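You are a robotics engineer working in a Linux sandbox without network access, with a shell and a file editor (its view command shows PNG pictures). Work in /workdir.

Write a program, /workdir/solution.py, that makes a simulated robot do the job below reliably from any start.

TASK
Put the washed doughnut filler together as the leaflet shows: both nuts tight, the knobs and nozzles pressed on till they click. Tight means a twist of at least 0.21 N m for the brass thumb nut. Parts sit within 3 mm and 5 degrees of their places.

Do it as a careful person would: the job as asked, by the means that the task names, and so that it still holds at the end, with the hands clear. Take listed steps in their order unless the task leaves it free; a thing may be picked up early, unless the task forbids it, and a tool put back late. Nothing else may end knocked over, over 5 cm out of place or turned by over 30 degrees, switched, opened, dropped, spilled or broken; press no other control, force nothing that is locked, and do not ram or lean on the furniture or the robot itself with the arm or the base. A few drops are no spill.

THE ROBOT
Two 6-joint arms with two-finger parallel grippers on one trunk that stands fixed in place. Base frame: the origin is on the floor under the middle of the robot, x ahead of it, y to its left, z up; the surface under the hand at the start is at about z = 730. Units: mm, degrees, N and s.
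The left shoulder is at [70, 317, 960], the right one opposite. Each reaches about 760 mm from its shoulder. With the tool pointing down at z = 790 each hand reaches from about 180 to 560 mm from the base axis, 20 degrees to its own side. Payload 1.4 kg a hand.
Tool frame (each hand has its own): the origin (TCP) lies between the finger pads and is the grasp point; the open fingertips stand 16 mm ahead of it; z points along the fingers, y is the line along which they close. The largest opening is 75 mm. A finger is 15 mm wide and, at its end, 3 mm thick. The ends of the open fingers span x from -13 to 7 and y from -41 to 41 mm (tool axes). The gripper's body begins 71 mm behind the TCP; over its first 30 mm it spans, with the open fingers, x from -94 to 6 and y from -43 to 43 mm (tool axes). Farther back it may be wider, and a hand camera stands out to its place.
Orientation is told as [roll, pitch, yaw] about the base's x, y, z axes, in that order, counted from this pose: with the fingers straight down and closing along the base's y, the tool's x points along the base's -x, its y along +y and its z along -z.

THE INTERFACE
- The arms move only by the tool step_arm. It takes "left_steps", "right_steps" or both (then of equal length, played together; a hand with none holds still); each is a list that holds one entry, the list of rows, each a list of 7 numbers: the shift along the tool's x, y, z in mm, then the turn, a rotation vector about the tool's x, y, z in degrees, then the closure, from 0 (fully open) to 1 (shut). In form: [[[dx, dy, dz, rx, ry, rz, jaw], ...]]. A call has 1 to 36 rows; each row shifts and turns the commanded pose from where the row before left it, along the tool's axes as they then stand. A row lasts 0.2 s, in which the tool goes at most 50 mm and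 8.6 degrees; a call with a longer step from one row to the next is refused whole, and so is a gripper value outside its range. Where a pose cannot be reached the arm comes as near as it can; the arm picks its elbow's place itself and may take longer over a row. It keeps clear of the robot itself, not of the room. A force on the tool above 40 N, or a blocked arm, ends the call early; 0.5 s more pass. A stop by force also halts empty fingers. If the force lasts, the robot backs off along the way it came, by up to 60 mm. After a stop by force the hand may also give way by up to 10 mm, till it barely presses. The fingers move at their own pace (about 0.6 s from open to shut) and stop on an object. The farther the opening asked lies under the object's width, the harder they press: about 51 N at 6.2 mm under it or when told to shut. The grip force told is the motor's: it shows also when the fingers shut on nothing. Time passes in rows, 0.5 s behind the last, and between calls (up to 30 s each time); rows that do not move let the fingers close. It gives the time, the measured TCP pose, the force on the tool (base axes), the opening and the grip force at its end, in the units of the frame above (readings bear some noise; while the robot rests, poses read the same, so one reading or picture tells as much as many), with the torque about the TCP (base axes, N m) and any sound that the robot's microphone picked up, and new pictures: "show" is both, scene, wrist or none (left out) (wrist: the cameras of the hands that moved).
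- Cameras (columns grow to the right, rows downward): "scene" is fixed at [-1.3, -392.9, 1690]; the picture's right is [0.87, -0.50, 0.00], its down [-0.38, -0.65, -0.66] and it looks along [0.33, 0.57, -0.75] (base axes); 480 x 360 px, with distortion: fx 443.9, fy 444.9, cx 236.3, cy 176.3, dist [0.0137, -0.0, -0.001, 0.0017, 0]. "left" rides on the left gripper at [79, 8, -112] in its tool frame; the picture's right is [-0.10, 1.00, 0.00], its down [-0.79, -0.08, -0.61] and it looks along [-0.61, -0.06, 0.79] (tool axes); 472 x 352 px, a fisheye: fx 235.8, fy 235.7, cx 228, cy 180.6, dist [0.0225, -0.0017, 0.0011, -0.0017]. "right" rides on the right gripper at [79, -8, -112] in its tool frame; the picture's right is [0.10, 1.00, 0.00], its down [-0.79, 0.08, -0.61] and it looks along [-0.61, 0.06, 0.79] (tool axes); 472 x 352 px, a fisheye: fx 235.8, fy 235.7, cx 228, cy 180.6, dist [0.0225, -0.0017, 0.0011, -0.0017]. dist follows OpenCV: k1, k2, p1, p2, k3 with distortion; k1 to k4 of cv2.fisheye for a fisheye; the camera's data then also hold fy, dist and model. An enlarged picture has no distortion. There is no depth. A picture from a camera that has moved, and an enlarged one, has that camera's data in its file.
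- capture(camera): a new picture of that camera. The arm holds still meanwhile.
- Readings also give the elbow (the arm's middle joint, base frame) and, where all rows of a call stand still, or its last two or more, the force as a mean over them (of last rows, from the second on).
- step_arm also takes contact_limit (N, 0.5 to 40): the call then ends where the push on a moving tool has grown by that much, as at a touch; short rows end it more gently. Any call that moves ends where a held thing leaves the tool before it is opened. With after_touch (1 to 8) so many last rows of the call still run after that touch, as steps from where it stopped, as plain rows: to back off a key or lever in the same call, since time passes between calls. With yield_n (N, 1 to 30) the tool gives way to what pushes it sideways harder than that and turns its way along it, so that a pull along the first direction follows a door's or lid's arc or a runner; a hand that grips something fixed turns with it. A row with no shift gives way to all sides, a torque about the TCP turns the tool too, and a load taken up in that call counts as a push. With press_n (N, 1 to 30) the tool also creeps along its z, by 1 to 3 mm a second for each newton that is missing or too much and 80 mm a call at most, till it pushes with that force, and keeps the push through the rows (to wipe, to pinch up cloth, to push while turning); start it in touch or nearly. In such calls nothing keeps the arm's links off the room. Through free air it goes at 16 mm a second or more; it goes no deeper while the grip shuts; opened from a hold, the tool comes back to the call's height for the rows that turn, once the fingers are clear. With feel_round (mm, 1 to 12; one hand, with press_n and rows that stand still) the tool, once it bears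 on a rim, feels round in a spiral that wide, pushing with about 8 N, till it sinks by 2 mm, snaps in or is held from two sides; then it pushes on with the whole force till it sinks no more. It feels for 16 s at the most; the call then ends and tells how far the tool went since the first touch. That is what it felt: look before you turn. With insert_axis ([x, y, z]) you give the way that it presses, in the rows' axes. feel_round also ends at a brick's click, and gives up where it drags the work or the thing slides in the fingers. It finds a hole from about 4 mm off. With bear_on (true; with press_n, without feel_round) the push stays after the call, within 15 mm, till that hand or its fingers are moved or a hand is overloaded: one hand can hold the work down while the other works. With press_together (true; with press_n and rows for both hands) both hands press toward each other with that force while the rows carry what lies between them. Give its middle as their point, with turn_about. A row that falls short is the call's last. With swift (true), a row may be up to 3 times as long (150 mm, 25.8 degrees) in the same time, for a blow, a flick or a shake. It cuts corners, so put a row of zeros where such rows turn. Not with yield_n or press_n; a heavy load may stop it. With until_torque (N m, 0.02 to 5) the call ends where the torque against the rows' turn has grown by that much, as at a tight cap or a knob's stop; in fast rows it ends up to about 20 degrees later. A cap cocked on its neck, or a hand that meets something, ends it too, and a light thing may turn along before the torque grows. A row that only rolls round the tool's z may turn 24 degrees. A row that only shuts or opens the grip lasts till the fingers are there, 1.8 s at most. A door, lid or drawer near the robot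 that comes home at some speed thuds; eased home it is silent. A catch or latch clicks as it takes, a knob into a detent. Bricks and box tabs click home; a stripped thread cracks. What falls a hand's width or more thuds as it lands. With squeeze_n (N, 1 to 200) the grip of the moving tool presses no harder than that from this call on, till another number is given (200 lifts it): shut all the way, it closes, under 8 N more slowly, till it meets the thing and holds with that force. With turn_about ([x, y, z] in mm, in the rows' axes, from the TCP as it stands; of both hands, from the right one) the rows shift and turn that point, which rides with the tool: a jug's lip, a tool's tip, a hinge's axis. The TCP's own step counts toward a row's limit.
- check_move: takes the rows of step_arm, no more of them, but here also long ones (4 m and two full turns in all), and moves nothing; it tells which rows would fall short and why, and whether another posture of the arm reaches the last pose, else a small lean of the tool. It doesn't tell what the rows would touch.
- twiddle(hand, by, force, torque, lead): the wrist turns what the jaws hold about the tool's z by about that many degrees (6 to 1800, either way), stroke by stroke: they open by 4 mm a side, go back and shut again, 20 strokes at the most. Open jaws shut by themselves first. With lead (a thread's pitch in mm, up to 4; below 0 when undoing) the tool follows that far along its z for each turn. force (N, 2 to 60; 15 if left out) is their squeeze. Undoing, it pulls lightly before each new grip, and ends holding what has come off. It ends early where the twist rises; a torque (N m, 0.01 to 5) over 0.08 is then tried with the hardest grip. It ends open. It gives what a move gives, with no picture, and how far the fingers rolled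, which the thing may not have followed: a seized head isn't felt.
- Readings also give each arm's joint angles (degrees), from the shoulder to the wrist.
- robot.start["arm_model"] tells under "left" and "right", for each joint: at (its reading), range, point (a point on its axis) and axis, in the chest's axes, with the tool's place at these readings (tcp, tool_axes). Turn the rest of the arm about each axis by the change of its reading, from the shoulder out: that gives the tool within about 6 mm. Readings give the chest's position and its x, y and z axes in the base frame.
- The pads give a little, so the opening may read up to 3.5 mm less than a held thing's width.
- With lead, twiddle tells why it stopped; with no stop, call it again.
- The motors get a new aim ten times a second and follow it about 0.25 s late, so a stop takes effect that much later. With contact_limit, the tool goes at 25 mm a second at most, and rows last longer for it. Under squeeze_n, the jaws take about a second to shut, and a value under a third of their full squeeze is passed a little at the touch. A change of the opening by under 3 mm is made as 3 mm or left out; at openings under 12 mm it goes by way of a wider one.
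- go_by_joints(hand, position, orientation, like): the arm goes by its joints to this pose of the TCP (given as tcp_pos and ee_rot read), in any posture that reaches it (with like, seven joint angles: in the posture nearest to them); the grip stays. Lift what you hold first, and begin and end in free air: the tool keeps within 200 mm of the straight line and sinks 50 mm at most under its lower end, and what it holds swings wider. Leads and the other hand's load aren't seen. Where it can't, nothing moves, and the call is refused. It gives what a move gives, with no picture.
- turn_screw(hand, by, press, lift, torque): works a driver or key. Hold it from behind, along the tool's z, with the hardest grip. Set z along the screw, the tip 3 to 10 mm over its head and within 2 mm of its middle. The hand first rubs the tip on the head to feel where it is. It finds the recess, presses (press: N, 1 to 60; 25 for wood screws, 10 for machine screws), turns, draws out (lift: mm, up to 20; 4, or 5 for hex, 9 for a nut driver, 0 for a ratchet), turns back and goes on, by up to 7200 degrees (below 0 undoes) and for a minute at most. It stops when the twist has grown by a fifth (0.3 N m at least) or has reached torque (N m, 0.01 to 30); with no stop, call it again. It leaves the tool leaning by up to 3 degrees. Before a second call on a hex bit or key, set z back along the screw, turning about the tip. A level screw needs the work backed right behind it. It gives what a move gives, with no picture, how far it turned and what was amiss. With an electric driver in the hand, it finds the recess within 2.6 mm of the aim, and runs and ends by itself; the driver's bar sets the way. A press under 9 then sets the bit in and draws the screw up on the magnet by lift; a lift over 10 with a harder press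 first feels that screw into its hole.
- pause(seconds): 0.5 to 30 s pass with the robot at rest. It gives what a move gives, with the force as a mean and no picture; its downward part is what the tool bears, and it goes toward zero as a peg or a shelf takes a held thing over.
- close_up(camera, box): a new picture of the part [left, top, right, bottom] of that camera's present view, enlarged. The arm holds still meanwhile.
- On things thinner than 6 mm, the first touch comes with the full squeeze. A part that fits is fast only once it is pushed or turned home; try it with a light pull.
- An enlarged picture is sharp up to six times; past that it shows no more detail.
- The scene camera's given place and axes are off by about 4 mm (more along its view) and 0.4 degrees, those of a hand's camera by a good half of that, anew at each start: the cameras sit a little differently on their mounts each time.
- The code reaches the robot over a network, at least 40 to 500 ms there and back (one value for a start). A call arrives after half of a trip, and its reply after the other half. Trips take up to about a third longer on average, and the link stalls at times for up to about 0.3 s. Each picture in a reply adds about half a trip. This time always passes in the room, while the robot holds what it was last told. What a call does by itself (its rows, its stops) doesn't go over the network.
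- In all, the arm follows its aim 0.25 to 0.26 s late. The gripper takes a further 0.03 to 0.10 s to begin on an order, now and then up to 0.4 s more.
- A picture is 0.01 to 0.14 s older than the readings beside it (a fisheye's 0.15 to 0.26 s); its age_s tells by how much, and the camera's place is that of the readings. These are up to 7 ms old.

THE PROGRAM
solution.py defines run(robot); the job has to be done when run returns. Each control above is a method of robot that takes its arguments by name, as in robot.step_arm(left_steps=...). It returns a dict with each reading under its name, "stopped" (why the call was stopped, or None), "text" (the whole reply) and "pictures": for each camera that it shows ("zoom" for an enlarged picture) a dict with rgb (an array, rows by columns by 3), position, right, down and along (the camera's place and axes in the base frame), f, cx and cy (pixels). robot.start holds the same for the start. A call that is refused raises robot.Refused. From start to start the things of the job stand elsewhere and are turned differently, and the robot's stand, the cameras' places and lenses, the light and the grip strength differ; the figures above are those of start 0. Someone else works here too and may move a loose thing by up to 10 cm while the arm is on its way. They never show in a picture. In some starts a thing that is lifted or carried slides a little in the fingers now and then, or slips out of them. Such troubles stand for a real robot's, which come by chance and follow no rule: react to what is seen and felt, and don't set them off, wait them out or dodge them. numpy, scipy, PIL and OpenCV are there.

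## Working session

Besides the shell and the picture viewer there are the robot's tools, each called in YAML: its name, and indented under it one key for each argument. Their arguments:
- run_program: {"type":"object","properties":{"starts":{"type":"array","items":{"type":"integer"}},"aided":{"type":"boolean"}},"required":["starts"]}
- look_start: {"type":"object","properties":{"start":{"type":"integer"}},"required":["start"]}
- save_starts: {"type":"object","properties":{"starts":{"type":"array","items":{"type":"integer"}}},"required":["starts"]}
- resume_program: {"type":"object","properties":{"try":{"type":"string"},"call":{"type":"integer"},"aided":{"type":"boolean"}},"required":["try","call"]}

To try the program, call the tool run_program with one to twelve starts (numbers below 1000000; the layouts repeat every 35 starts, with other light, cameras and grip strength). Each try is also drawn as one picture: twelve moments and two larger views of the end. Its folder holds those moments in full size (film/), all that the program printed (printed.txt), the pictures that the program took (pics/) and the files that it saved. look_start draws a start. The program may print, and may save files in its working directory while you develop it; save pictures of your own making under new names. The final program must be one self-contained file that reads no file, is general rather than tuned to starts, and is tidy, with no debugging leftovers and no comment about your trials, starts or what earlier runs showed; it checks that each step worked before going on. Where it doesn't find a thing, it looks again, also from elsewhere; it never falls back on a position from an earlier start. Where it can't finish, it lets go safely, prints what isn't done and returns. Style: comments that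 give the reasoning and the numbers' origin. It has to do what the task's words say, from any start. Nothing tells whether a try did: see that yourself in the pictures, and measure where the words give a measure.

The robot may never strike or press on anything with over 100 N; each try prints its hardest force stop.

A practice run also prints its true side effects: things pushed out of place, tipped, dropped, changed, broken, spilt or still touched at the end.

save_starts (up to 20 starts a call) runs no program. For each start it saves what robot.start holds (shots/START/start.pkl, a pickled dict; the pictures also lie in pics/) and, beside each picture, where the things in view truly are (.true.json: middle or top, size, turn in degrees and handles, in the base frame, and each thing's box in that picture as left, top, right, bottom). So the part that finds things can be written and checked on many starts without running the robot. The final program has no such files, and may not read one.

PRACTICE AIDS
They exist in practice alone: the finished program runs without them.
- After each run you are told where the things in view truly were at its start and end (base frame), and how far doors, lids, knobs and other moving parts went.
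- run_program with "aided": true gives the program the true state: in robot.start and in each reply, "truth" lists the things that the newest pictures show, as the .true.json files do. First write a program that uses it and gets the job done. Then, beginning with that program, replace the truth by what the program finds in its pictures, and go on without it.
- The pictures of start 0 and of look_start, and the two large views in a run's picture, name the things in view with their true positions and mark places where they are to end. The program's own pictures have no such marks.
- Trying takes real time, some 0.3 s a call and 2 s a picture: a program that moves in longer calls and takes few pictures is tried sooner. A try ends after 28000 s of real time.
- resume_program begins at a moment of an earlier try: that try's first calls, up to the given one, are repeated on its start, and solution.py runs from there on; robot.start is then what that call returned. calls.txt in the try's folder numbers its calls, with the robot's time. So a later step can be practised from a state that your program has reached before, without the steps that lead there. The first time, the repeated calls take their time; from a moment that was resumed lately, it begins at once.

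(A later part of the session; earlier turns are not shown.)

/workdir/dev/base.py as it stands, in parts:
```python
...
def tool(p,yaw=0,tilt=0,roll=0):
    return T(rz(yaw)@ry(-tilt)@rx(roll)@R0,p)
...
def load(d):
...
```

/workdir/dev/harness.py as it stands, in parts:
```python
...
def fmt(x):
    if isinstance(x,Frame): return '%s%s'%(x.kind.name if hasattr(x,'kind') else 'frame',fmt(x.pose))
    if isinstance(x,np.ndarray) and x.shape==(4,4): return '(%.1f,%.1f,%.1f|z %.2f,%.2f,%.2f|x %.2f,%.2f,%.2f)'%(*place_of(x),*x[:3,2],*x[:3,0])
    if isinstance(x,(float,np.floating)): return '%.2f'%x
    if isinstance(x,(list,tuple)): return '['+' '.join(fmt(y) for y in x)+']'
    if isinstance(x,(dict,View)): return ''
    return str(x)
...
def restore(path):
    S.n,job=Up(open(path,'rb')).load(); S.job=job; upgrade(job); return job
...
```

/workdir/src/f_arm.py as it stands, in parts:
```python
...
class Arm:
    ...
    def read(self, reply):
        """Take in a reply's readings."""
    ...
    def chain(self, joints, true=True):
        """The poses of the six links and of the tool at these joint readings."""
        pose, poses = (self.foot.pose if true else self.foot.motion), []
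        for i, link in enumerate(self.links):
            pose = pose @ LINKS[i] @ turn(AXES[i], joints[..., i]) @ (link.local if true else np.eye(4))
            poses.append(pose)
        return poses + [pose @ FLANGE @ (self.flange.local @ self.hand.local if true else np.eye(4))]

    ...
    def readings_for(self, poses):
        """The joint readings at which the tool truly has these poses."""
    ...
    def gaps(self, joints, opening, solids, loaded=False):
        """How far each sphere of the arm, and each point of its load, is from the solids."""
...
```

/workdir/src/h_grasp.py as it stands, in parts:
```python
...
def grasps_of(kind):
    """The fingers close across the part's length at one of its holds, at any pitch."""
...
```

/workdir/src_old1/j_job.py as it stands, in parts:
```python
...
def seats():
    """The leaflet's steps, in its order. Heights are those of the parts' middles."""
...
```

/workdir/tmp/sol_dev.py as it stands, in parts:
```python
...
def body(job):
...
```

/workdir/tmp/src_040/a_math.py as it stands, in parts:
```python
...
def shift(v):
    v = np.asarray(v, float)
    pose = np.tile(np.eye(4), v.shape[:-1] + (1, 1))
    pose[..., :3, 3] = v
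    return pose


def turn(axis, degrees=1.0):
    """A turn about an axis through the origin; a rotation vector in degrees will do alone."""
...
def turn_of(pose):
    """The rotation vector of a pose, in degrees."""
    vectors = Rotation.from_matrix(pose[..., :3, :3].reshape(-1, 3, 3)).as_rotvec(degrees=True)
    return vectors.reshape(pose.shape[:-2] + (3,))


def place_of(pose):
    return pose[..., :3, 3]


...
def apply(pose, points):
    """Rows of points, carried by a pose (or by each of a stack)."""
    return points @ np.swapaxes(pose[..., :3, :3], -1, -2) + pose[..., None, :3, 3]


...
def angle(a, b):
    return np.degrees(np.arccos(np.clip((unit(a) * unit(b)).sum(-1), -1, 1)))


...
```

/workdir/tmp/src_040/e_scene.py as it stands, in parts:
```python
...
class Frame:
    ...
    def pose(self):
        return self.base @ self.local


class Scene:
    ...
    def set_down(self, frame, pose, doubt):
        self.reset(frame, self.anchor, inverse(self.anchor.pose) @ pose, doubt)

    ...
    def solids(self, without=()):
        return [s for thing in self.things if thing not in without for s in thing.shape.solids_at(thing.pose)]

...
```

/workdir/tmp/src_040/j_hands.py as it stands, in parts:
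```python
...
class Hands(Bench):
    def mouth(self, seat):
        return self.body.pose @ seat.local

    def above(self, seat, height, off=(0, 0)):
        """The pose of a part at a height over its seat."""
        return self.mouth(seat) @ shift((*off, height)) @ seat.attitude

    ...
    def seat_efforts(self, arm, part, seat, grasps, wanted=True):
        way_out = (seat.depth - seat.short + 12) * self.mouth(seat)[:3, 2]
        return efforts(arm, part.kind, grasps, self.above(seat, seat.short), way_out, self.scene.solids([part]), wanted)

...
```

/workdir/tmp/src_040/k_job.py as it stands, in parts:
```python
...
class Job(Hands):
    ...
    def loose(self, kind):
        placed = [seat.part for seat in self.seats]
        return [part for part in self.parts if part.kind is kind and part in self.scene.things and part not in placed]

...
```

```bash
cd /workdir; cat > tmp/t28.py <<'E'
import sys; sys.path.insert(0,'/workdir/dev')
from dry import *
def assemble(job):
    for seat in job.seats:
        if seat.kind is not NOZZLE and not seat.part:
            part=job.loose(seat.kind)[0]; job.scene.set_down(part,job.above(seat,-7.8*(seat.kind is NUT)),SUNK); seat.part=part
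if __name__=='__main__':
  for d in sorted(glob.glob('/workdir/runs/'+sys.argv[1])):
    job=restore(d+'/ck_prepared.pkl'); arm=job.left
    try: assemble(job)
    except IndexError: continue
    print(os.path.basename(d),fmt(job.body.pose),(turn_of(np.array([link.local for link in arm.links])) * AXES).sum(1))
    gs=grasps_of(NOZZLE); ex=np.array([g.cost for g in gs])
    for seat in job.seats[-3:]:
        part=job.loose(NOZZLE)[0]
        c,t=job.seat_efforts(arm,part,seat,gs); c=c+ex; o=np.argsort(c)[:4]
        print('  ',np.isfinite(c).sum(),' '.join('%.1f:h%.0f,p%.0f,y%.2f'%(c[i],place_of(gs[i].pose@shift(9*Z))[2],angle(t[i][:3,2],job.mouth(seat)[:3,2]),t[i][1,2]) for i in o))
        job.scene.set_down(part,job.above(seat,0),SUNK); seat.part=part
E
python tmp/t28.py '040_start*'; python - <<'E'
import json,glob
for s in range(20):
    try:
        f=glob.glob('/workdir/shots/%d/**/*scene*.true.json'%s,recursive=True)[0]
    except IndexError: print(s,'none'); continue
    d=json.load(open(f))
    th=d if isinstance(d,list) else d.get('things',d)
    print(s,[ (t) for t in th if 'body' in str(t.get('name',''))][:1])
E
```

```text
040_start15 (414.0,266.7,730.0|z 0.00,0.00,1.00|x 1.00,-0.01,-0.00) [-0.08  0.87  0.07  2.02 -2.14  1.09]
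   46 1.2:h-20,p127,y-0.01 1.4:h-20,p130,y-0.01 1.5:h-20,p127,y-0.01 1.6:h30,p105,y-0.00
   52 1.3:h-20,p127,y-0.01 1.5:h-20,p130,y-0.01 1.5:h-20,p127,y-0.01 1.6:h30,p105,y-0.00
   45 1.2:h-20,p127,y-0.01 1.3:h-20,p130,y-0.01 1.5:h-20,p127,y-0.01 1.7:h30,p105,y-0.00
040_start19 (416.5,284.6,729.7|z -0.00,0.00,1.00|x 1.00,0.02,0.00) [ 0.47  1.16  0.13  1.8   2.33 -0.7 ]
   44 1.2:h-20,p127,y0.01 1.4:h-20,p130,y0.01 1.5:h-20,p127,y0.01 1.7:h30,p105,y0.00
   50 1.2:h-20,p127,y0.01 1.3:h-20,p130,y0.01 1.5:h-20,p127,y0.01 1.7:h30,p105,y0.00
   47 1.2:h-20,p127,y0.01 1.3:h-20,p130,y0.01 1.5:h-20,p127,y0.01 1.6:h30,p105,y0.00
040_start40 (414.8,273.0,729.7|z -0.00,0.00,1.00|x 1.00,-0.00,0.00) [ 0.46  1.61  0.26  1.68 -2.6  -2.57]
   42 1.3:h-20,p127,y-0.00 1.5:h-20,p130,y-0.00 1.6:h-20,p127,y-0.00 1.7:h30,p105,y-0.00
   52 1.4:h-20,p127,y-0.00 1.6:h-20,p130,y-0.00 1.6:h-20,p127,y-0.00 1.6:h30,p105,y-0.00
   53 1.3:h-20,p127,y-0.00 1.3:h-20,p130,y-0.00 1.6:h-20,p127,y-0.00 1.8:h30,p105,y-0.00
040_start41 (425.1,273.6,729.7|z 0.00,0.00,1.00|x 1.00,-0.00,-0.00) [-0.23  1.26 -0.1  -0.15 -0.32  0.71]
   54 1.1:h-20,p127,y-0.00 1.2:h-20,p130,y-0.00 1.4:h-20,p127,y-0.00 1.4:h30,p105,y-0.00
   63 1.1:h-20,p127,y-0.00 1.2:h-20,p130,y-0.00 1.4:h-20,p127,y-0.00 1.4:h30,p105,y-0.00
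   63 1.1:h-20,p127,y-0.00 1.2:h-20,p130,y-0.00 1.4:h-20,p127,y-0.00 1.4:h30,p105,y-0.00
040_start42 (422.7,209.9,729.9|z 0.00,0.00,1.00|x 1.00,-0.02,-0.00) [-0.78  0.42  0.08 -0.36 -2.14  3.2 ]
   51 1.2:h-20,p127,y-0.01 1.3:h-20,p130,y-0.01 1.4:h30,p105,y-0.01 1.5:h-20,p127,y-0.01
   57 1.3:h-20,p127,y-0.01 1.4:h-20,p130,y-0.01 1.4:h30,p105,y-0.01 1.5:h-20,p127,y-0.01
   53 1.2:h-20,p127,y-0.01 1.2:h-20,p130,y-0.01 1.4:h30,p105,y-0.01 1.4:h-20,p127,y-0.01
040_start43 (351.9,223.7,730.0|z 0.00,0.00,1.00|x 1.00,-0.00,-0.00) [ 0.38  0.76  0.64  4.7  -0.58  0.34]
   6 5.1:h32,p102,y-0.00 5.2:h29,p102,y-0.00 5.7:h33,p100,y-0.00 6.6:h32,p102,y-0.00
   0 inf:h-24,p60,y0.00 inf:h-24,p60,y0.00 inf:h-24,p60,y0.00 inf:h-24,p60,y0.00
   6 4.8:h32,p102,y-0.00 4.9:h29,p102,y-0.00 5.4:h33,p100,y-0.00 6.3:h32,p102,y-0.00
040_start44 (417.2,270.6,729.8|z 0.00,-0.00,1.00|x 1.00,-0.01,-0.00) [-0.2   1.15 -0.24  1.76 -1.24  0.46]
   48 1.3:h-20,p127,y-0.01 1.5:h-20,p130,y-0.01 1.6:h-20,p127,y-0.01 1.6:h30,p105,y-0.00
   52 1.3:h-20,p127,y-0.01 1.5:h-20,p130,y-0.01 1.6:h-20,p127,y-0.01 1.6:h30,p105,y-0.00
   49 1.4:h-20,p127,y-0.01 1.5:h-20,p130,y-0.01 1.6:h30,p105,y-0.00 1.6:h-20,p127,y-0.01
040_start48 (416.8,285.8,729.7|z 0.00,0.00,1.00|x 1.00,0.02,-0.00) [ 0.38  0.98  0.05  1.76  1.58 -1.52]
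   46 1.3:h-20,p127,y0.01 1.6:h-20,p130,y0.01 1.6:h-20,p127,y0.01 1.6:h30,p105,y0.00
   43 1.3:h-20,p127,y0.01 1.4:h-20,p130,y0.01 1.5:h-20,p127,y0.01 1.7:h30,p105,y0.00
   51 1.5:h-20,p127,y0.01 1.6:h30,p105,y0.00 1.6:h-20,p130,y0.01 1.7:h-20,p127,y0.01
040_start53 (434.8,279.6,729.5|z -0.00,-0.00,1.00|x 1.00,0.00,0.00) [ 0.02  1.13 -0.19 -2.29  0.6  -1.29]
   62 0.8:h-20,p130,y0.00 1.0:h-20,p127,y0.00 1.2:h-20,p130,y0.00 1.2:h-20,p127,y0.00
   75 0.8:h-20,p130,y0.00 1.0:h-20,p127,y0.00 1.2:h-20,p130,y0.00 1.2:h-20,p127,y0.00
   68 0.8:h-20,p130,y0.00 1.0:h-20,p127,y0.00 1.2:h-20,p130,y0.00 1.2:h-20,p127,y0.00
040_start73 (480.4,272.2,729.7|z -0.00,-0.00,1.00|x 1.00,-0.01,0.00) [-0.13  0.84 -0.1  -1.21 -0.4   0.29]
   192 0.7:h-20,p130,y-0.00 0.9:h-21,p135,y-0.00 1.0:h-20,p127,y-0.00 1.1:h-20,p130,y-0.00
   205 0.7:h-20,p130,y-0.00 0.9:h-21,p135,y-0.00 1.0:h-20,p127,y-0.00 1.1:h-20,p130,y-0.00
   203 0.7:h-20,p130,y-0.00 0.9:h-21,p135,y-0.00 1.0:h-20,p127,y-0.00 1.1:h-20,p130,y-0.00
040_start74 (394.2,217.8,729.8|z -0.00,0.00,1.00|x 1.00,-0.01,0.00) [ 0.31  0.64 -0.87 -3.94 -2.58  0.44]
   22 3.1:h32,p102,y-0.00 3.2:h29,p102,y-0.00 3.2:h30,p102,y-0.00 3.2:h33,p102,y-0.00
   18 3.2:h30,p102,y-0.00 3.3:h29,p102,y-0.00 3.5:h32,p102,y-0.00 3.6:h33,p102,y-0.00
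   16 3.3:h32,p102,y-0.00 3.3:h29,p102,y-0.00 3.5:h30,p102,y-0.00 3.6:h33,p102,y-0.00
040_start80 (371.7,275.6,729.9|z 0.00,0.00,1.00|x 1.00,-0.00,-0.00) [-0.28  1.05  0.14  0.49  0.2   0.62]
   4 5.3:h33,p100,y-0.00 6.2:h32,p102,y0.25 6.8:h33,p100,y-0.00 7.7:h32,p102,y0.25
   8 4.8:h29,p102,y-0.00 5.0:h33,p100,y-0.00 5.1:h32,p102,y-0.00 5.5:h30,p102,y-0.00
   16 3.8:h32,p102,y-0.00 3.8:h29,p102,y-0.00 4.2:h33,p100,y-0.00 4.3:h30,p102,y-0.00
0 []
1 []
2 []
3 []
4 []
5 []
6 []
7 []
8 []
9 []
10 []
11 []
12 []
13 []
14 []
15 []
16 []
17 []
18 []
19 []
```

```bash
cd /workdir; cat > tmp/t29.py <<'E'
import sys; sys.path.insert(0,'/workdir/dev'); sys.path.insert(0,'/workdir/tmp')
from t28 import *
job=restore('/workdir/runs/%s/ck_prepared.pkl'%sys.argv[1]); arm=job.left; assemble(job)
part=job.loose(NOZZLE)[0]; solids=job.scene.solids([part])
offsets = (turn_of(np.array([link.local for link in arm.links])) * AXES).sum(1)
for seat in job.seats[-3:]:
  print('seat',seat.local[1,3])
  for along,pitch in [(30,72.5),(30,75),(30,77.5),(30,80),(30,85),(24,70),(24,75),(24,80),(4,60),(4,65),(-22,52.5)]:
    g=shift(along*Z)@turn(Y,pitch)@DOWN@shift((1,0,-11.5))
    tools=job.above(seat,seat.short)@NOZZLE.spins@g; tool=tools[np.argmin(tools[:,2,2])]
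    out=[]
    for lift,back in (0,0),(1,0),(0,1):
        st=shift(lift*23.5*job.mouth(seat)[:3,2])@tool@shift(-back*45*Z); j=arm.readings_for(st)
        links=arm.chain(j,False)
        corners=gap(STAND.solids,apply(links[-1],CORNERS)); wrist=gap(STAND.solids,np.stack([place_of(links[3]),place_of(links[4])],-2),80)-45
        gs=arm.gaps(j,23,solids)
        lw=np.minimum(j+offsets-LOWEST,HIGHEST-j-offsets); lw=np.minimum(lw,np.minimum(j-LOWEST,HIGHEST-j))
        out.append('lee %4.0f(j%d) cor %4.0f(%2d) wr %3.0f gap %4.1f(%3d)'%(lw.min(),lw.argmin(),corners.min()-4,corners.argmin(),wrist.min()-4,gs.min(),gs.argmin()))
    print('  ',along,pitch,' | '.join(out))
print(len(HAND)); print(HAND[-45:])
E
python tmp/t29.py 040_start43; python - <<'E'
import json,glob
f=glob.glob('/workdir/shots/0/**/*.true.json',recursive=True); print(f); print(open(f[0]).read()[:600])
E
```

```text
seat 0.0
   30 72.5 lee   16(j2) cor   -6( 0) wr  31 gap 13.3( 78) | lee   12(j2) cor   -6( 0) wr  31 gap 20.0(105) | lee   19(j2) cor    7( 4) wr  31 gap 20.0(105)
   30 75 lee   18(j2) cor   -2( 0) wr  31 gap  8.5( 78) | lee   14(j2) cor   -1( 0) wr  31 gap 20.0(105) | lee   21(j2) cor    7( 4) wr  31 gap 20.0(105)
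   30 77.5 lee   20(j2) cor    3( 0) wr  31 gap  4.1( 78) | lee   16(j2) cor    3( 0) wr  31 gap 20.0(105) | lee   24(j2) cor   11( 4) wr  31 gap 20.0(105)
   30 80 lee   23(j2) cor    6( 0) wr  31 gap  0.4( 78) | lee   18(j2) cor    7( 0) wr  31 gap 20.0(105) | lee   26(j2) cor   16( 4) wr  31 gap 20.0(105)
   30 85 lee   27(j2) cor   14( 0) wr  31 gap -4.2( 83) | lee   22(j2) cor   14( 0) wr  31 gap  8.0(128) | lee   31(j2) cor   26( 0) wr  31 gap  9.6( 78)
   24 70 lee   15(j2) cor  -10( 0) wr  31 gap 13.2( 78) | lee   11(j2) cor  -10( 0) wr  31 gap 20.0(105) | lee   18(j2) cor   13( 4) wr  31 gap 20.0(105)
   24 75 lee   19(j2) cor   -2( 0) wr  31 gap  3.3( 78) | lee   15(j2) cor   -1( 0) wr  31 gap 20.0(105) | lee   23(j2) cor   12( 4) wr  31 gap 20.0(105)
   24 80 lee   24(j2) cor    6( 0) wr  31 gap -4.9( 79) | lee   19(j2) cor    7( 0) wr  31 gap 17.9( 78) | lee   27(j2) cor   21( 4) wr  31 gap 14.3( 78)
   4 60 lee    9(j2) cor  -22( 2) wr  31 gap 13.5( 74) | lee    5(j2) cor  -29( 0) wr  12 gap 20.0(105) | lee   11(j2) cor   11( 0) wr  21 gap 20.0(105)
   4 65 lee   14(j2) cor  -11( 2) wr  31 gap  4.8( 74) | lee   10(j2) cor  -19( 0) wr  30 gap 20.0(105) | lee   16(j2) cor   19( 6) wr  31 gap 20.0(105)
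   -22 52.5 lee    7(j2) cor  -18( 5) wr  27 gap  3.4( 56) | lee    3(j2) cor  -34( 4) wr   7 gap 19.6(  0) | lee    7(j2) cor   -8( 0) wr   7 gap 20.0(105)
seat 55.0
   30 72.5 lee   13(j2) cor   -6( 0) wr  31 gap 13.3( 79) | lee    8(j2) cor  -10( 4) wr  18 gap 20.0(105) | lee   16(j2) cor   -4( 6) wr  31 gap 20.0(105)
   30 75 lee   15(j2) cor   -1( 0) wr  31 gap  8.5( 79) | lee   10(j2) cor   -6( 4) wr  29 gap 20.0(105) | lee   18(j2) cor   -1( 5) wr  31 gap 20.0(105)
   30 77.5 lee   17(j2) cor    3( 0) wr  31 gap  4.1( 78) | lee   12(j2) cor   -2( 4) wr  31 gap 20.0(105) | lee   21(j2) cor   -6( 4) wr  31 gap 20.0(105)
   30 80 lee   20(j2) cor    7( 0) wr  31 gap  0.4( 78) | lee   15(j2) cor    3( 4) wr  31 gap 15.5(128) | lee   23(j2) cor   -2( 4) wr  31 gap 20.0(105)
   30 85 lee   24(j2) cor   14( 0) wr  31 gap -4.2( 83) | lee   19(j2) cor   13( 4) wr  31 gap -0.4(128) | lee   29(j2) cor   12( 4) wr  31 gap  9.6( 76)
   24 70 lee   11(j2) cor  -10( 0) wr  31 gap 13.2( 79) | lee    7(j2) cor  -10( 0) wr  13 gap 20.0(105) | lee   14(j2) cor   -5( 6) wr  31 gap 20.0(105)
   24 75 lee   16(j2) cor   -1( 0) wr  31 gap  3.3( 79) | lee   11(j2) cor   -1( 0) wr  31 gap 20.0(105) | lee   19(j2) cor   -1( 4) wr  31 gap 20.0(105)
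   24 80 lee   21(j2) cor    7( 0) wr  31 gap -4.9( 79) | lee   16(j2) cor    7( 0) wr  31 gap 11.9(128) | lee   25(j2) cor    4( 4) wr  31 gap 14.3( 76)
   4 60 lee    6(j2) cor  -21( 2) wr  14 gap 13.5( 75) | lee    1(j2) cor  -29( 0) wr -10 gap 20.0(105) | lee    7(j2) cor   -1( 4) wr   3 gap 20.0(105)
   4 65 lee   11(j2) cor  -11( 2) wr  31 gap  4.8( 75) | lee    6(j2) cor  -19( 0) wr  11 gap 20.0(105) | lee   13(j2) cor    1( 6) wr  28 gap 20.0(105)
   -22 52.5 lee    3(j2) cor  -16( 5) wr  10 gap  3.4( 60) | lee   -1(j2) cor  -33( 4) wr -14 gap 19.6(  3) | lee    3(j2) cor   -8( 0) wr -14 gap 20.0(105)
seat -55.0
   30 72.5 lee   23(j2) cor   -5( 0) wr  31 gap 13.3( 78) | lee   19(j2) cor   -5( 0) wr  31 gap 20.0(105) | lee   25(j2) cor   26( 0) wr  31 gap 20.0(105)
   30 75 lee   25(j2) cor   -1( 0) wr  31 gap  8.5( 78) | lee   21(j2) cor   -1( 0) wr  31 gap 20.0(105) | lee   28(j2) cor   26( 0) wr  31 gap 20.0(105)
   30 77.5 lee   27(j2) cor    3( 0) wr  31 gap  4.1( 78) | lee   22(j2) cor    4( 0) wr  31 gap 20.0(105) | lee   30(j2) cor   26( 0) wr  31 gap 20.0(105)
   30 80 lee   29(j2) cor    7( 0) wr  31 gap  0.4( 78) | lee   24(j2) cor    7( 0) wr  31 gap 20.0(105) | lee   32(j2) cor   26( 0) wr  31 gap 20.0(105)
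   30 85 lee   33(j2) cor   14( 0) wr  31 gap -4.2( 83) | lee   28(j2) cor   15( 0) wr  31 gap 17.1( 78) | lee   37(j2) cor   26( 0) wr  31 gap  9.6( 78)
   24 70 lee   22(j2) cor  -10( 0) wr  31 gap 13.2( 78) | lee   18(j2) cor   -9( 0) wr  31 gap 20.0(105) | lee   24(j2) cor   26( 0) wr  31 gap 20.0(105)
   24 75 lee   26(j2) cor   -1( 0) wr  31 gap  3.3( 78) | lee   22(j2) cor   -1( 0) wr  31 gap 20.0(105) | lee   28(j2) cor   26( 0) wr  31 gap 20.0(105)
   24 80 lee   30(j2) cor    7( 0) wr  31 gap -4.9( 79) | lee   25(j2) cor    7( 0) wr  31 gap 17.9( 78) | lee   33(j2) cor   26( 0) wr  31 gap 14.3( 78)
   4 60 lee   17(j2) cor  -21( 2) wr  31 gap 13.5( 74) | lee   13(j2) cor  -28( 0) wr  31 gap 20.0(105) | lee   18(j2) cor   11( 0) wr  31 gap 20.0(105)
   4 65 lee   21(j2) cor  -11( 2) wr  31 gap  4.8( 74) | lee   17(j2) cor  -19( 0) wr  31 gap 20.0(105) | lee   22(j2) cor   22( 0) wr  31 gap 20.0(105)
   -22 52.5 lee   15(j2) cor  -20( 5) wr  31 gap  3.4( 56) | lee   11(j2) cor  -33( 4) wr  31 gap 19.6(  0) | lee   15(j2) cor   -8( 0) wr  31 gap 20.0(105)
117
[[ -85.    2.  -48.    2.    1.]
 [ -85.   -2.  -48.    2.   -1.]
 [ -85.   20.  -48.    2.    1.]
 [ -85.  -20.  -48.    2.   -1.]
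 [ -93.    2.  -55.    2.    1.]
 [ -93.   -2.  -55.    2.   -1.]
 [ -93.   20.  -55.    2.    1.]
 [ -93.  -20.  -55.    2.   -1.]
 [ -93.    2.  -63.    2.    1.]
 [ -93.   -2.  -63.    2.   -1.]
 [ -93.   20.  -63.    2.    1.]
 [ -93.  -20.  -63.    2.   -1.]
 [ -94.   24.  -74.    3.    1.]
 [ -94.  -24.  -74.    3.   -1.]
 [ -44.   24.  -74.    3.    1.]
 [ -44.  -24.  -74.    3.   -1.]
 [   6.   24.  -74.    3.    1.]
 [   6.  -24.  -74.    3.   -1.]
 [ -94.  -43.  -71.    3.    0.]
 [ -94.  -43. -101.    3.    0.]
 [ -94.   43.  -71.    3.    0.]
 [ -94.   43. -101.    3.    0.]
 [   6.  -43.  -71.    3.    0.]
 [   6.  -43. -101.    3.    0.]
 [   6.   43.  -71.    3.    0.]
 [   6.   43. -101.    3.    0.]
 [ -75.  -24.  -89.   23.    0.]
 [ -75.   24.  -89.   23.    0.]
 [ -44.  -24.  -89.   23.    0.]
 [ -44.   24.  -89.   23.    0.]
 [ -13.  -24.  -89.   23.    0.]
 [ -13.   24.  -89.   23.    0.]
 [ -44.    0. -125.   34.    0.]
 [ -44.    0. -166.   37.    0.]
 [ -85.    0. -120.   22.    0.]
 [  85.   -9. -123.   21.    0.]
 [  85.    9. -123.   21.    0.]
 [  20.    0. -112.   14.    0.]
 [  48.    0. -112.   14.    0.]
 [  88.  -26. -102.    4.    0.]
 [  88.   26. -102.    4.    0.]
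 [ 101.  -26. -128.    4.    0.]
 [ 101.   26. -128.    4.    0.]
 [  69.  -26. -119.    4.    0.]
 [  69.   26. -119.    4.    0.]]
['/workdir/shots/0/pics/000_scene.true.json', '/workdir/shots/0/pics/000_right.true.json', '/workdir/shots/0/pics/000_left.true.json']
{"time_s": 0.0, "things": [{"name": "red valve ball", "centre": [333.0, 684.0, 739.0], "size": [19.0, 19.0, 19.0], "yaw": 103.0, "tilt": 0, "foot_top_z": [730.0, 749.0], "box": [160, 116, 165, 122]}, {"name": "steel barrel", "centre": [405.0, 674.0, 760.0], "size": [36.0, 36.0, 60.0], "yaw": 5.0, "tilt": 0, "foot_top_z": [730.0, 790.0], "box": [177, 98, 189, 118]}, {"name": "white piston", "centre": [451.0, 578.0, 796.0], "size": [27.0, 27.0, 119.0], "yaw": -92.0, "tilt": 0, "foot_top_z": [736.0, 855.0], "box": [203, 96, 213, 126]}, {"name": "steel barrel", "centre": [541.0, 325.0, 760.0], "si
```

```bash
cd /workdir; python - <<'E'
import json,glob
for s in range(20):
    f=glob.glob('/workdir/shots/%d/**/*scene*.true.json'%s,recursive=True)[0]
    d=json.load(open(f))['things']
    if s==0: print(sorted({t['name'] for t in d}))
    print(s,[(t['name'][:12],t['centre'],t['yaw']) for t in d if 'filler' in t['name'] and 'leaf' not in t['name']][:2])
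E
./lg 040 74 | grep -n -A60 'CHECKPOINT s20' | head -150
```

```text
['black knob', 'grey clamp plate', 'red press bar', 'red valve ball', 'steel barrel', 'white nozzle', 'white piston']
0 []
1 []
2 []
3 []
4 []
5 []
6 []
7 []
8 []
9 []
10 []
11 []
12 []
13 []
14 []
15 []
16 []
17 []
18 []
19 []
```

```bash
cd /workdir; python - <<'E'
import json,glob
for s in range(20):
    o={}
    for f in glob.glob('/workdir/shots/%d/**/*.true.json'%s,recursive=True):
        d=json.load(open(f))
        for t in d['things']: o.setdefault(t['name'],[]).append(t['centre'])
        if s==0: print(d.keys())
    if s==0: print({k:v[:3] for k,v in o.items()})
E
grep -c . runs/040_start74/dev.log; grep -n CHECKPOINT runs/040_start74/dev.log | tail -5; cat lg; for r in 038 039 040; do for d in runs/${r}_start*; do echo -n "$(basename $d) "; grep -m1 fixture $d/dev.log | cut -c1-70; done; done
```

```text
dict_keys(['time_s', 'things'])
dict_keys(['time_s', 'things'])
dict_keys(['time_s', 'things'])
{'red valve ball': [[333.0, 684.0, 739.0], [497.0, 623.0, 739.0], [333.0, 684.0, 739.0]], 'steel barrel': [[405.0, 674.0, 760.0], [541.0, 325.0, 760.0], [283.0, 666.0, 760.0]], 'white piston': [[451.0, 578.0, 796.0], [449.0, 523.0, 796.0], [448.0, 468.0, 796.0]], 'grey clamp plate': [[405.0, -45.0, 760.0], [405.0, -45.0, 760.0], [405.0, -45.0, 760.0]], 'red press bar': [[405.0, -113.0, 760.0], [405.0, -113.0, 760.0], [405.0, -113.0, 760.0]], 'black knob': [[286.0, 583.0, 763.0], [284.0, 528.0, 762.0], [283.0, 473.0, 762.0]], 'white nozzle': [[312.0, 29.0, 750.0], [312.0, 84.0, 750.0], [447.0, 83.0, 750.0]]}
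1127
682: 699 1252 135 1698 CHECKPOINT s17 call 699
757: 777 1374 138 1858 CHECKPOINT s18 call 777
789: 804 1414 141 1912 CHECKPOINT s19 call 804
825: 836 1463 144 1975 CHECKPOINT s20 call 836
867: 872 1522 148 2038 CHECKPOINT s21 call 872
#!/bin/bash
# lg RUN START [from to] : the log without the routine lines
grep -v -e go_by -e settle -e '  look' -e ' travel ' -e 'stops so far: [0-9]* F' -e CHECKP runs/$(printf %03d $((10#$1)))_start${2:-*}/dev.log | awk -v a=${3:-0} -v b=${4:-99999} '$1>=a && $1<=b {$2="";$3="";$4="";print}' | sed -e 's/|x [-0-9.,]*)/)/g' -e 's/  */ /g' -e 's/\([0-9]\)\.[0-9]\([,|]\)/\1\2/g' -e 's/-0\.00/0/g' -e 's/0\.00/0/g'| cut -c1-${W:-130}
038_start0    5    8   1    9 fixture (374.6,278.2,730.0|z -0.00,0.00,1.00|x 1.00
038_start1    5    7   1    8 fixture (433.2,277.6,730.0|z 0.00,-0.00,1.00|x 1.00
038_start10    5    9   1    9 fixture (374.9,277.8,730.0|z -0.00,0.00,1.00|x 1.00
038_start11    5    8   1   10 fixture (441.4,232.4,730.0|z -0.00,0.00,1.00|x 1.00
038_start2    5    8   1    8 fixture (407.0,284.4,730.0|z -0.00,-0.00,1.00|x 1.0
038_start3    5    8   1    9 fixture (469.0,275.7,730.0|z -0.00,0.00,1.00|x 1.00
038_start4    5    7   1    8 fixture (363.2,220.0,730.0|z 0.00,-0.00,1.00|x 1.00
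038_start5    5    7   1   10 fixture (426.7,293.4,730.0|z -0.00,-0.00,1.00|x 1.0
038_start6    5    7   1    9 fixture (420.1,274.3,730.0|z -0.00,0.00,1.00|x 1.00
038_start7    5    8   1    9 fixture (403.8,217.7,730.0|z 0.00,-0.00,1.00|x 0.99
038_start8    5    8   1    9 fixture (366.9,230.0,730.0|z -0.00,-0.00,1.00|x 1.0
038_start9    5    7   1    8 fixture (422.9,275.5,730.0|z -0.00,-0.00,1.00|x 1.0
039_start11    5    8   1    8 fixture (443.1,231.8,730.0|z -0.00,0.00,1.00|x 1.00
039_start12    5    8   1    7 fixture (420.8,280.4,730.0|z -0.00,0.00,1.00|x 1.00
039_start13    5    7   1    8 fixture (431.4,284.0,730.0|z -0.00,0.00,1.00|x 1.00
039_start14    5    8   1    9 fixture (428.6,277.0,730.0|z -0.00,0.00,1.00|x 1.00
039_start16    5    7   1    7 fixture (426.5,279.7,730.0|z -0.00,0.00,1.00|x 1.00
039_start17    5    7   1    8 fixture (418.6,279.6,730.0|z -0.00,0.00,1.00|x 1.00
039_start18    5    7   1    8 fixture (435.4,278.5,730.0|z 0.00,0.00,1.00|x 1.00,
039_start2    5    8   1    8 fixture (410.1,283.9,730.0|z -0.00,-0.00,1.00|x 1.0
039_start38    5    8   1    8 fixture (473.7,272.1,730.0|z 0.00,0.00,1.00|x 1.00,
039_start39    5    7   1    8 fixture (348.8,219.1,730.0|z -0.00,0.00,1.00|x 1.00
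039_start45    5    7   1    7 fixture (376.9,279.7,730.0|z 0.00,0.00,1.00|x 1.00,
039_start8    5    8   1    8 fixture (366.9,229.1,730.0|z -0.00,-0.00,1.00|x 1.0
040_start15    5    7   1    8 fixture (415.7,279.0,730.0|z -0.00,-0.00,1.00|x 1.0
040_start19    5    8   1    8 fixture (421.6,279.4,730.0|z -0.00,0.00,1.00|x 1.00
040_start40    5    7   1    8 fixture (430.8,290.6,730.0|z -0.00,-0.00,1.00|x 1.0
040_start41    5    7   1    7 fixture (421.3,275.2,730.0|z -0.00,0.00,1.00|x 1.00
040_start42    5    7   1    7 fixture (404.9,218.2,730.0|z 0.00,-0.00,1.00|x 0.99
040_start43    5    7   1    7 fixture (366.8,229.0,730.0|z -0.00,-0.00,1.00|x 1.0
040_start44    5    7   1    7 fixture (419.8,275.0,730.0|z -0.00,-0.00,1.00|x 1.0
040_start48    5    8   1   10 fixture (432.7,284.5,730.0|z -0.00,0.00,1.00|x 1.00
040_start53    5    8   1   10 fixture (436.0,276.0,730.0|z 0.00,0.00,1.00|x 1.00,
040_start73    5    7   1    8 fixture (473.4,272.3,730.0|z -0.00,0.00,1.00|x 1.00
040_start74    5    8   1    8 fixture (362.0,219.8,730.0|z 0.00,-0.00,1.00|x 1.00
040_start80    5    7   1    7 fixture (376.3,279.3,730.0|z -0.00,0.00,1.00|x 1.00
```

```bash
cd /workdir; W=170 ./lg 040 74 836 1100 | head -120
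```

```text
836 refit knob(394,163,920|z 0,0,1.00) [0.42 0.43 0.43 0.41 0.42]
836 placed [ 0.92 -0.09 -0.5 ] 0.23
836 STEP 21 put on a nozzle
836 plan left False 3.43 nozzle(412,18,751|z -0.99,-0.14,0) (11,0,33|z -0.98,0,-0.22) (322,218,780|z -1.00,0.01,0)
840 refit nozzle(412,19,751|z -0.99,-0.14,0.01) [0.47 0.47 0.39 0.46 0.13]
840 pick nozzle(412,19,751|z -0.99,-0.14,0.01) (379,14,762|z 0.21,0.03,-0.98) [-0.31 0.69 0.24 -0.01 0.08 -0.25] 3.87
845 gripped 6.40 7.80
849 refit nozzle(289,219,779|z -1.00,0,0) [0.04 0.13 0.12 0.13 0.07]
850 refit nozzle(289,219,779|z -1.00,0,0.01) [0.05 0.06 0.06 0.01 0.08]
852 refit nozzle(298,217,780|z -1.00,0.01,-0.02) [0.54 0.32 0.45 0.51 0.53]
852 inhand [0.89 0.06 1.46 0.02 0.03 0.11] 3.72
854 tap [0. 0. 0.] [ 0.3 0.53 19.2 ] [ 0.67 0.43 11.09] [-2.40 0.70 1.80]
855 slide 2 [0.4 1.14 9.79] 1.00 [-4.50 0.30 3.70]
856 slide 6 [0.15 0.72 4.33] 0.30 [-6.60 0.80 -0.20]
857 slide 6 [0.15 0.67 4.13] 0.30 [-7.30 0.40 -0.20]
862 refit nozzle(316,218,780|z -1.00,0.01,-0.01) [0.44 0.45 0.45 0.45 0.35]
862 half on [0.1 0.18 6.09] 0.47
862 prod [0.06 0.04] (276,224,785|z 0.16,0,-0.99)
867 touch [1.78 0.03 0.52]
868 call step_arm heard: snap F=[-1, -1, 0.0] T=[-0.02, -0.04, 0.03] w=0.0
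868 thrust 13 1 (283,223,787|z 0.18,-0.01,-0.98)
872 refit nozzle(321,218,781|z -1.00,0.02,0.01) [0.44 0.40 0.39 0.33 0.43]
872 placed [ 0.68 -0.11 0.49] 0.73
872 STEP 22 put on a nozzle
872 plan left True 6.83 nozzle(286,-54,751|z -0.99,-0.14,0.01) (11,0,-20|z -1.00,0,-0.09) (412,18,750|z -0.99,-0.14,0)
876 refit nozzle(285,-53,751|z -0.99,-0.14,0.02) [0.54 0.53 0.53 0.26 0.44]
876 pick nozzle(285,-53,751|z -0.99,-0.14,0.02) (305,-51,762|z 0.07,0.01,-1.00) [-0.32 0.36 -0.19 -0.04 0.23 -0.24] 3.81
879 gripped 21.00 22
883 refit nozzle(414,16,769|z -0.99,-0.13,0.05) [0.52 0.51 0.49 0.37 0.57]
885 refit nozzle(414,16,757|z -0.99,-0.14,0) [0.63 0.63 0.51 0.44 0.53]
885 inhand [ 0.06 0.31 -2.15 0.02 2.89 0.27] 2.32
895 refit nozzle(420,14,751|z -0.99,-0.14,-0.01) [0 0.41 0.42 0.42 0.40]
895 plan left False 4.17 nozzle(420,14,751|z -0.99,-0.14,-0.01) (11,0,33|z -0.98,0,-0.22) (322,273,780|z -1.00,0.01,0)
899 refit nozzle(422,14,751|z -0.99,-0.14,-0.01) [0.37 0.41 0.42 0.41 0.12]
899 pick nozzle(422,14,751|z -0.99,-0.14,-0.01) (388,9,762|z 0.22,0.03,-0.97) [ 1.27 0.06 0. 0.01 -0.05 0.01] 0.90
906 gripped 6.60 7.80
911 refit nozzle(289,270,779|z -1.00,0.01,-0.01) [0.02 0.13 0.07 0.13 0.03]
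912 refit nozzle(289,270,779|z -1.00,0.01,-0.01) [0.04 0.13 0.12 0.10 0.11]
914 refit nozzle(299,273,779|z -1.00,0,-0.06) [0.32 0.37 0.39 0.35 0.38]
914 inhand [ 0.76 0. 1.13 0. -3.66 0. ] -1.85
918 tap [0. 0. 0.] [ 0.13 -1.27 19.04] [ 0.66 0.67 10.33] [-2.10 -0.30 -0.30]
919 slide 2 [1.02 1.33 8.58] 0.83 [-7.20 -0.50 4.50]
920 slide 6 [1.03 0.93 7.25] 0.59 [-10.50 1.20 4.30]
925 refit nozzle(317,273,779|z -1.00,-0.01,-0.01) [0.08 0.08 0.07 0.06 0.07]
925 MISHAP the nozzle is not where it was
925 scan 81 5 0 0
938 inspect nozzle [0.56 0.56 0 0] (301,271,739|z -0.98,0.07,-0.16)
938 plan left False 10.91 nozzle(278,0,751|z -0.99,-0.14,0.01) (-11,0,3|z 1.00,0,0) (322,273,780|z -1.00,0.01,0)
943 refit nozzle(278,1,751|z -0.99,-0.13,0.02) [0.44 0.46 0.43 0.45 0.18]
943 pick nozzle(278,1,751|z -0.99,-0.13,0.02) (275,-2,762|z -0.05,0.26,-0.97) [-0.68 0.47 0.19 -0.01 0.09 -0.31] 1.38
949 gripped 6.80 7.80
952 call step_arm the left forearm leant on something, up to 17 N F=[0, -0, 5.3] T=[-0.13, 0.19, 0.02] w=6.6
953 call step_arm the left forearm leant on something, up to 17 N F=[-0.48, -1.15, 5.6] T=[-0.15, 0.17, 0.0] w=6.6
955 call step_arm the left forearm leant on something, up to 24 N F=[2, -1, 4.6] T=[-0.37, 0.31, 0.01] w=6.6
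956 MISHAP the arm did not get where it was sent
959 MISHAP stopped in row 22 (left hand): the arm was blocked (forearm on something outside); the commanded pose is now the measured one
962 refit nozzle(285,338,750|z 0,-0.97,-0.24) [0.40 0.45 0.34 0.33 0.40]
964 refit nozzle(287,340,743|z 0,-0.99,-0.17) [0.43 0.31 0.41 0.26 0.33]
964 inhand [-0.48 -0.01 1.35 0.01 3.84 0.17] 5.05
972 plan left False 8.69 nozzle(294,339,738|z 0,-0.99,-0.17) (-11,0,3|z 1.00,0,0) (322,273,780|z -1.00,0.01,0)
976 refit nozzle(284,339,738|z -0.03,-0.99,-0.17) [0.03 0.33 0.33 0.22 0.07]
976 pick nozzle(284,339,738|z -0.03,-0.99,-0.17) (284,334,749|z 0,0.17,-0.99) [-10.52 1.12 0.25 -0. 0.01 -1.54] 2.76
979 gripped 6.80 7.80
984 MISHAP stopped in row 34 (left hand): the arm was blocked (forearm on something outside); the commanded pose is now the measured one
987 refit nozzle(294,336,753|z 0.49,0.85,-0.18) [0.44 0.46 0.38 0.31 0.40]
989 refit nozzle(295,339,744|z 0.49,0.85,-0.18) [0.44 0.42 0.37 0.42 0.30]
989 inhand [ 1.68 0.19 -0.52 -0. 1.12 -0.04] 0.99
994 plan left False 11.82 nozzle(294,339,738|z 0.49,0.85,-0.17) (-11,0,3|z 1.00,0,0) (322,273,780|z -1.00,0.01,0)
998 refit nozzle(295,338,738|z 0.49,0.85,-0.18) [0.39 0.39 0.35 0.09 0.10]
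998 pick nozzle(295,338,738|z 0.49,0.85,-0.18) (297,343,749|z -0.09,-0.15,-0.98) [ 0.62 -0.21 0.09 -0.3 0.17 0.26] 2.51
1003 gripped 6.80 7.80
1008 MISHAP the arm did not get where it was sent
1011 refit nozzle(291,337,758|z 0.01,0.98,-0.19) [0.44 0.49 0.37 0.44 0.34]
1013 refit nozzle(295,339,744|z 0,0.99,-0.17) [0.49 0.50 0.28 0.45 0.28]
1013 inhand [ 1.38 0.05 -2. 0. 0.63 0.07] 0.19
1018 plan left False 8.26 nozzle(294,339,738|z 0,0.99,-0.17) (-11,0,3|z 1.00,0,0) (322,273,780|z -1.00,0.01,0)
1022 refit nozzle(294,340,738|z 0.02,0.99,-0.17) [0.32 0.32 0.29 0.13 0.36]
1022 pick nozzle(294,340,738|z 0.02,0.99,-0.17) (294,345,749|z 0,-0.17,-0.99) [ 0.16 1.15 0.18 -0.06 -0. -1.25] 2.64
1025 gripped 6.80 7.80
1028 MISHAP stopped in row 24 (left hand): the arm was blocked (forearm on something outside); the commanded pose is now the measured one
1030 MISHAP stopped in row 31 (left hand): the arm was blocked (forearm on something outside); the commanded pose is now the measured one
1034 refit nozzle(289,-54,766|z -0.99,-0.13,-0.02) [0.25 0.43 0.42 0.42 0.35]
1036 refit nozzle(288,-54,759|z -0.99,-0.14,0) [0.43 0.38 0.43 0.32 0.27]
1036 inhand [ 2.42 -0. 0.41 -0. 0.87 0.01] -0.71
1043 Traceback (most recent call last):
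```

```bash
cd /workdir; cat tmp/t16.py; python tmp/t16.py '040_start*' 2>&1 | cut -c1-200 | head -60
```

```text
import glob,re,collections,numpy as np,sys
def vec(s,i=0): return [float(v) for v in re.findall(r'\[(.*?)\]',s)[i].split()]
for f in sorted(glob.glob('/workdir/runs/%s/dev.log'%sys.argv[1])):
    kind=None; row=[]
    for l in open(f):
        if ' STEP ' in l: kind=l.split()[-1]
        if kind!='nozzle': continue
        if ' plan ' in l:
            g=re.findall(r'\((.*?)\|z (.*?)\|',l)[1]; row=[f.split('/')[3][:11],l.split()[0],'g',g[0],g[1]]; taps=0; sl=[]
        if ' inhand ' in l: ih=vec(l); room=l.split()[-1]
        if ' tap ' in l: taps+=1; tap=vec(l,2)
        if ' slide ' in l: sl.append(vec(l))
        if (' half on ' in l or 'MISHAP' in l) and row and taps:
            print(*row,'ih %.1f %.1f p%.1f'%(ih[0],ih[2],ih[4]),'room',room,'taps',taps,np.round(tap,1),'slide',np.round(sl[-1],1) if sl else '', '->',np.round(vec(l),1) if 'half' in l else 'FAIL'); row=[]
040_start15 688 g 10.8,0.0,30.9 -0.97,0.00,-0.26 ih 0.8 0.1 p-1.0 room 3.46 taps 1 [ 0.4 -0.6 11.3] slide [0.4 1.1 3.2] -> [-0.5 -0.1  5.1]
040_start15 747 g 10.8,0.0,30.9 -0.97,0.00,-0.26 ih 0.8 0.3 p1.7 room 8.10 taps 1 [ 0.6 -0.1 11.7] slide [0.9 0.3 4.5] -> [1.5 0.5 7. ]
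040_start15 806 g 10.8,0.0,30.9 -0.97,0.00,-0.26 ih -0.7 -0.6 p-0.4 room 5.04 taps 1 [-0.   0.1 11.6] slide [0.6 1.6 4. ] -> [-0.4 -0.2  5.3]
040_start19 678 g 10.8,0.0,30.9 -0.97,0.00,-0.26 ih 1.2 -0.7 p-0.3 room 3.54 taps 1 [ 0.6 -0.1 11.6] slide [1.8 0.5 4.9] -> [0.1 0.  5.2]
040_start19 739 g 10.8,0.0,30.9 -0.97,0.00,-0.26 ih -0.6 -0.4 p0.9 room 7.16 taps 1 [ 0.5 -0.7 11.5] slide [ 1.7 -1.4  4.7] -> [1.9 0.5 7.1]
040_start19 798 g 10.8,0.0,30.9 -0.97,0.00,-0.26 ih 1.8 -0.3 p0.7 room 5.03 taps 1 [ 0.8  0.6 11.7] slide [1.3 0.7 4. ] -> [ 0.7 -0.2  6.4]
040_start40 683 g 10.8,0.0,30.9 -0.97,0.00,-0.26 ih -1.6 0.8 p-0.6 room 6.21 taps 1 [ 0.3 -0.2 11.3] slide [1.4 0.7 4.6] -> [-0.5 -0.2  5. ]
040_start40 745 g 10.8,0.0,30.9 -0.97,0.00,-0.26 ih -1.1 -0.9 p0.4 room 6.59 taps 1 [ 0.6 -0.2 11.4] slide [ 1.1 -0.6  4.7] -> [-0.2  0.1  5.1]
040_start40 805 g 10.8,0.0,30.9 -0.97,0.00,-0.26 ih -0.1 0.1 p-0.3 room 5.12 taps 1 [ 1.2  0.4 11.3] slide [1.9 1.2 4.1] -> [ 0.1 -0.5  5.2]
040_start41 768 g 10.7,0.0,28.4 -0.95,0.00,-0.30 ih -0.2 -1.3 p0.0 room 6.68 taps 1 [ 0.5  0.7 11.1] slide [1.2 1.  4. ] -> [0.  0.1 5.2]
040_start41 804 g 10.7,0.0,28.4 -0.95,0.00,-0.30 ih 0.7 -1.3 p0.1 room 6.34 taps 1 [ 1.7 -0.9 12.6] slide [ 1.2 -1.3  5.5] -> [-0.6  0.4  5.4]
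040_start41 839 g 10.7,0.0,28.4 -0.95,0.00,-0.30 ih -0.2 -0.0 p-0.5 room 6.81 taps 1 [ 0.8  0.2 11.5] slide [0.8 0.6 3.8] -> [-0.2 -0.4  5.2]
040_start44 713 g 10.8,0.0,30.9 -0.97,0.00,-0.26 ih -1.3 -0.8 p-0.2 room 5.74 taps 1 [ 0.9  0.2 11.4] slide [1.5 0.8 4.6] -> [0.6 0.1 6.3]
040_start44 748 g 10.8,0.0,30.9 -0.97,0.00,-0.26 ih 0.7 -0.5 p-0.1 room 4.43 taps 1 [ 0.2 -0.7 11.3] slide [ 1.1 -0.6  4. ] -> [1.8 0.3 7.1]
040_start44 784 g 10.8,0.0,30.9 -0.97,0.00,-0.26 ih 0.8 -1.6 p0.1 room 4.09 taps 1 [ 0.7  0.2 12.2] slide [0.8 0.9 4.8] -> [-0.  -0.4  6.3]
040_start48 750 g 4.2,0.0,-14.6 -0.77,0.00,-0.64 ih 1.2 -1.9 p0.8 room 5.20 taps 1 [ 0.2  0.7 11.9] slide [0.9 0.2 4.1] -> [1.4 0.3 7.9]
040_start48 883 g 4.5,0.0,-14.7 -0.79,0.00,-0.61 ih 3.4 -2.0 p-0.2 room -1.21 taps 1 [ 0.4 -0.3 11.8] slide [ 0.8 -1.   4.5] -> [-0.   0.4  5.2]
040_start53 750 g 10.7,0.0,28.4 -0.95,0.00,-0.30 ih 0.3 -0.3 p-0.2 room 7.18 taps 1 [ 1.3 -0.6 11.5] slide [1.1 0.  4.6] -> [0.1 0.1 5.3]
040_start53 785 g 10.8,0.0,30.9 -0.97,0.00,-0.26 ih 0.5 3.6 p-1.2 room 6.08 taps 1 [-0.5 -0.6  9.6] slide [ 0.1 -1.   2.3] -> [1.4 0.5 6.3]
040_start53 874 g 10.7,0.0,28.4 -0.95,0.00,-0.30 ih 1.2 0.7 p0.8 room 9.16 taps 1 [ 0.6  0.1 11.6] slide [ 1.6 -0.4  4.6] -> [ 0.2 -0.4  5.4]
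040_start73 826 g 10.7,0.0,28.4 -0.95,0.00,-0.30 ih -0.2 1.1 p-0.2 room 8.86 taps 1 [ 0.7  0.6 11.5] slide [1.4 0.4 4.5] -> [ 0.4 -0.2  5.3]
040_start73 861 g 10.8,0.0,30.9 -0.97,0.00,-0.26 ih -0.3 1.0 p-0.4 room 5.97 taps 1 [ 1.1 -0.9 10.7] slide [ 1.3 -1.1  3.8] -> [1.  0.3 6.3]
040_start73 899 g 10.8,0.0,30.9 -0.97,0.00,-0.26 ih -1.3 0.9 p-0.7 room 6.14 taps 1 [ 0.5  0.  11.2] slide [1.6 0.5 4.4] -> [-0.  -0.4  5.3]
040_start74 836 g 11.0,0.0,33.5 -0.98,0.00,-0.22 ih 0.9 1.5 p0.0 room 3.72 taps 1 [ 0.7  0.4 11.1] slide [0.2 0.7 4.1] -> [0.1 0.2 6.1]
040_start74 895 g 11.0,0.0,33.5 -0.98,0.00,-0.22 ih 0.8 1.1 p-3.7 room -1.85 taps 1 [ 0.7  0.7 10.3] slide [1.  0.9 7.2] -> FAIL
040_start80 784 g 11.0,0.0,30.5 -0.98,0.00,-0.22 ih 0.3 0.8 p-0.5 room 0.32 taps 1 [ 0.2  0.4 10.7] slide [0.8 0.8 5.4] -> [-0.9  0.2  6.2]
040_start80 844 g 11.0,0.0,30.5 -0.98,0.00,-0.22 ih 0.7 -0.6 p0.6 room 1.03 taps 1 [ 0.6  0.1 11.1] slide [-0.  -0.3  4.6] -> [1.3 0.3 8.1]
040_start80 905 g 11.0,0.0,33.5 -0.98,0.00,-0.22 ih 0.2 -0.3 p1.0 room 5.52 taps 1 [ 0.4 -0.2 10. ] slide [-0.3  0.8  2.6] -> [ 0.5 -0.2  6.2]
```

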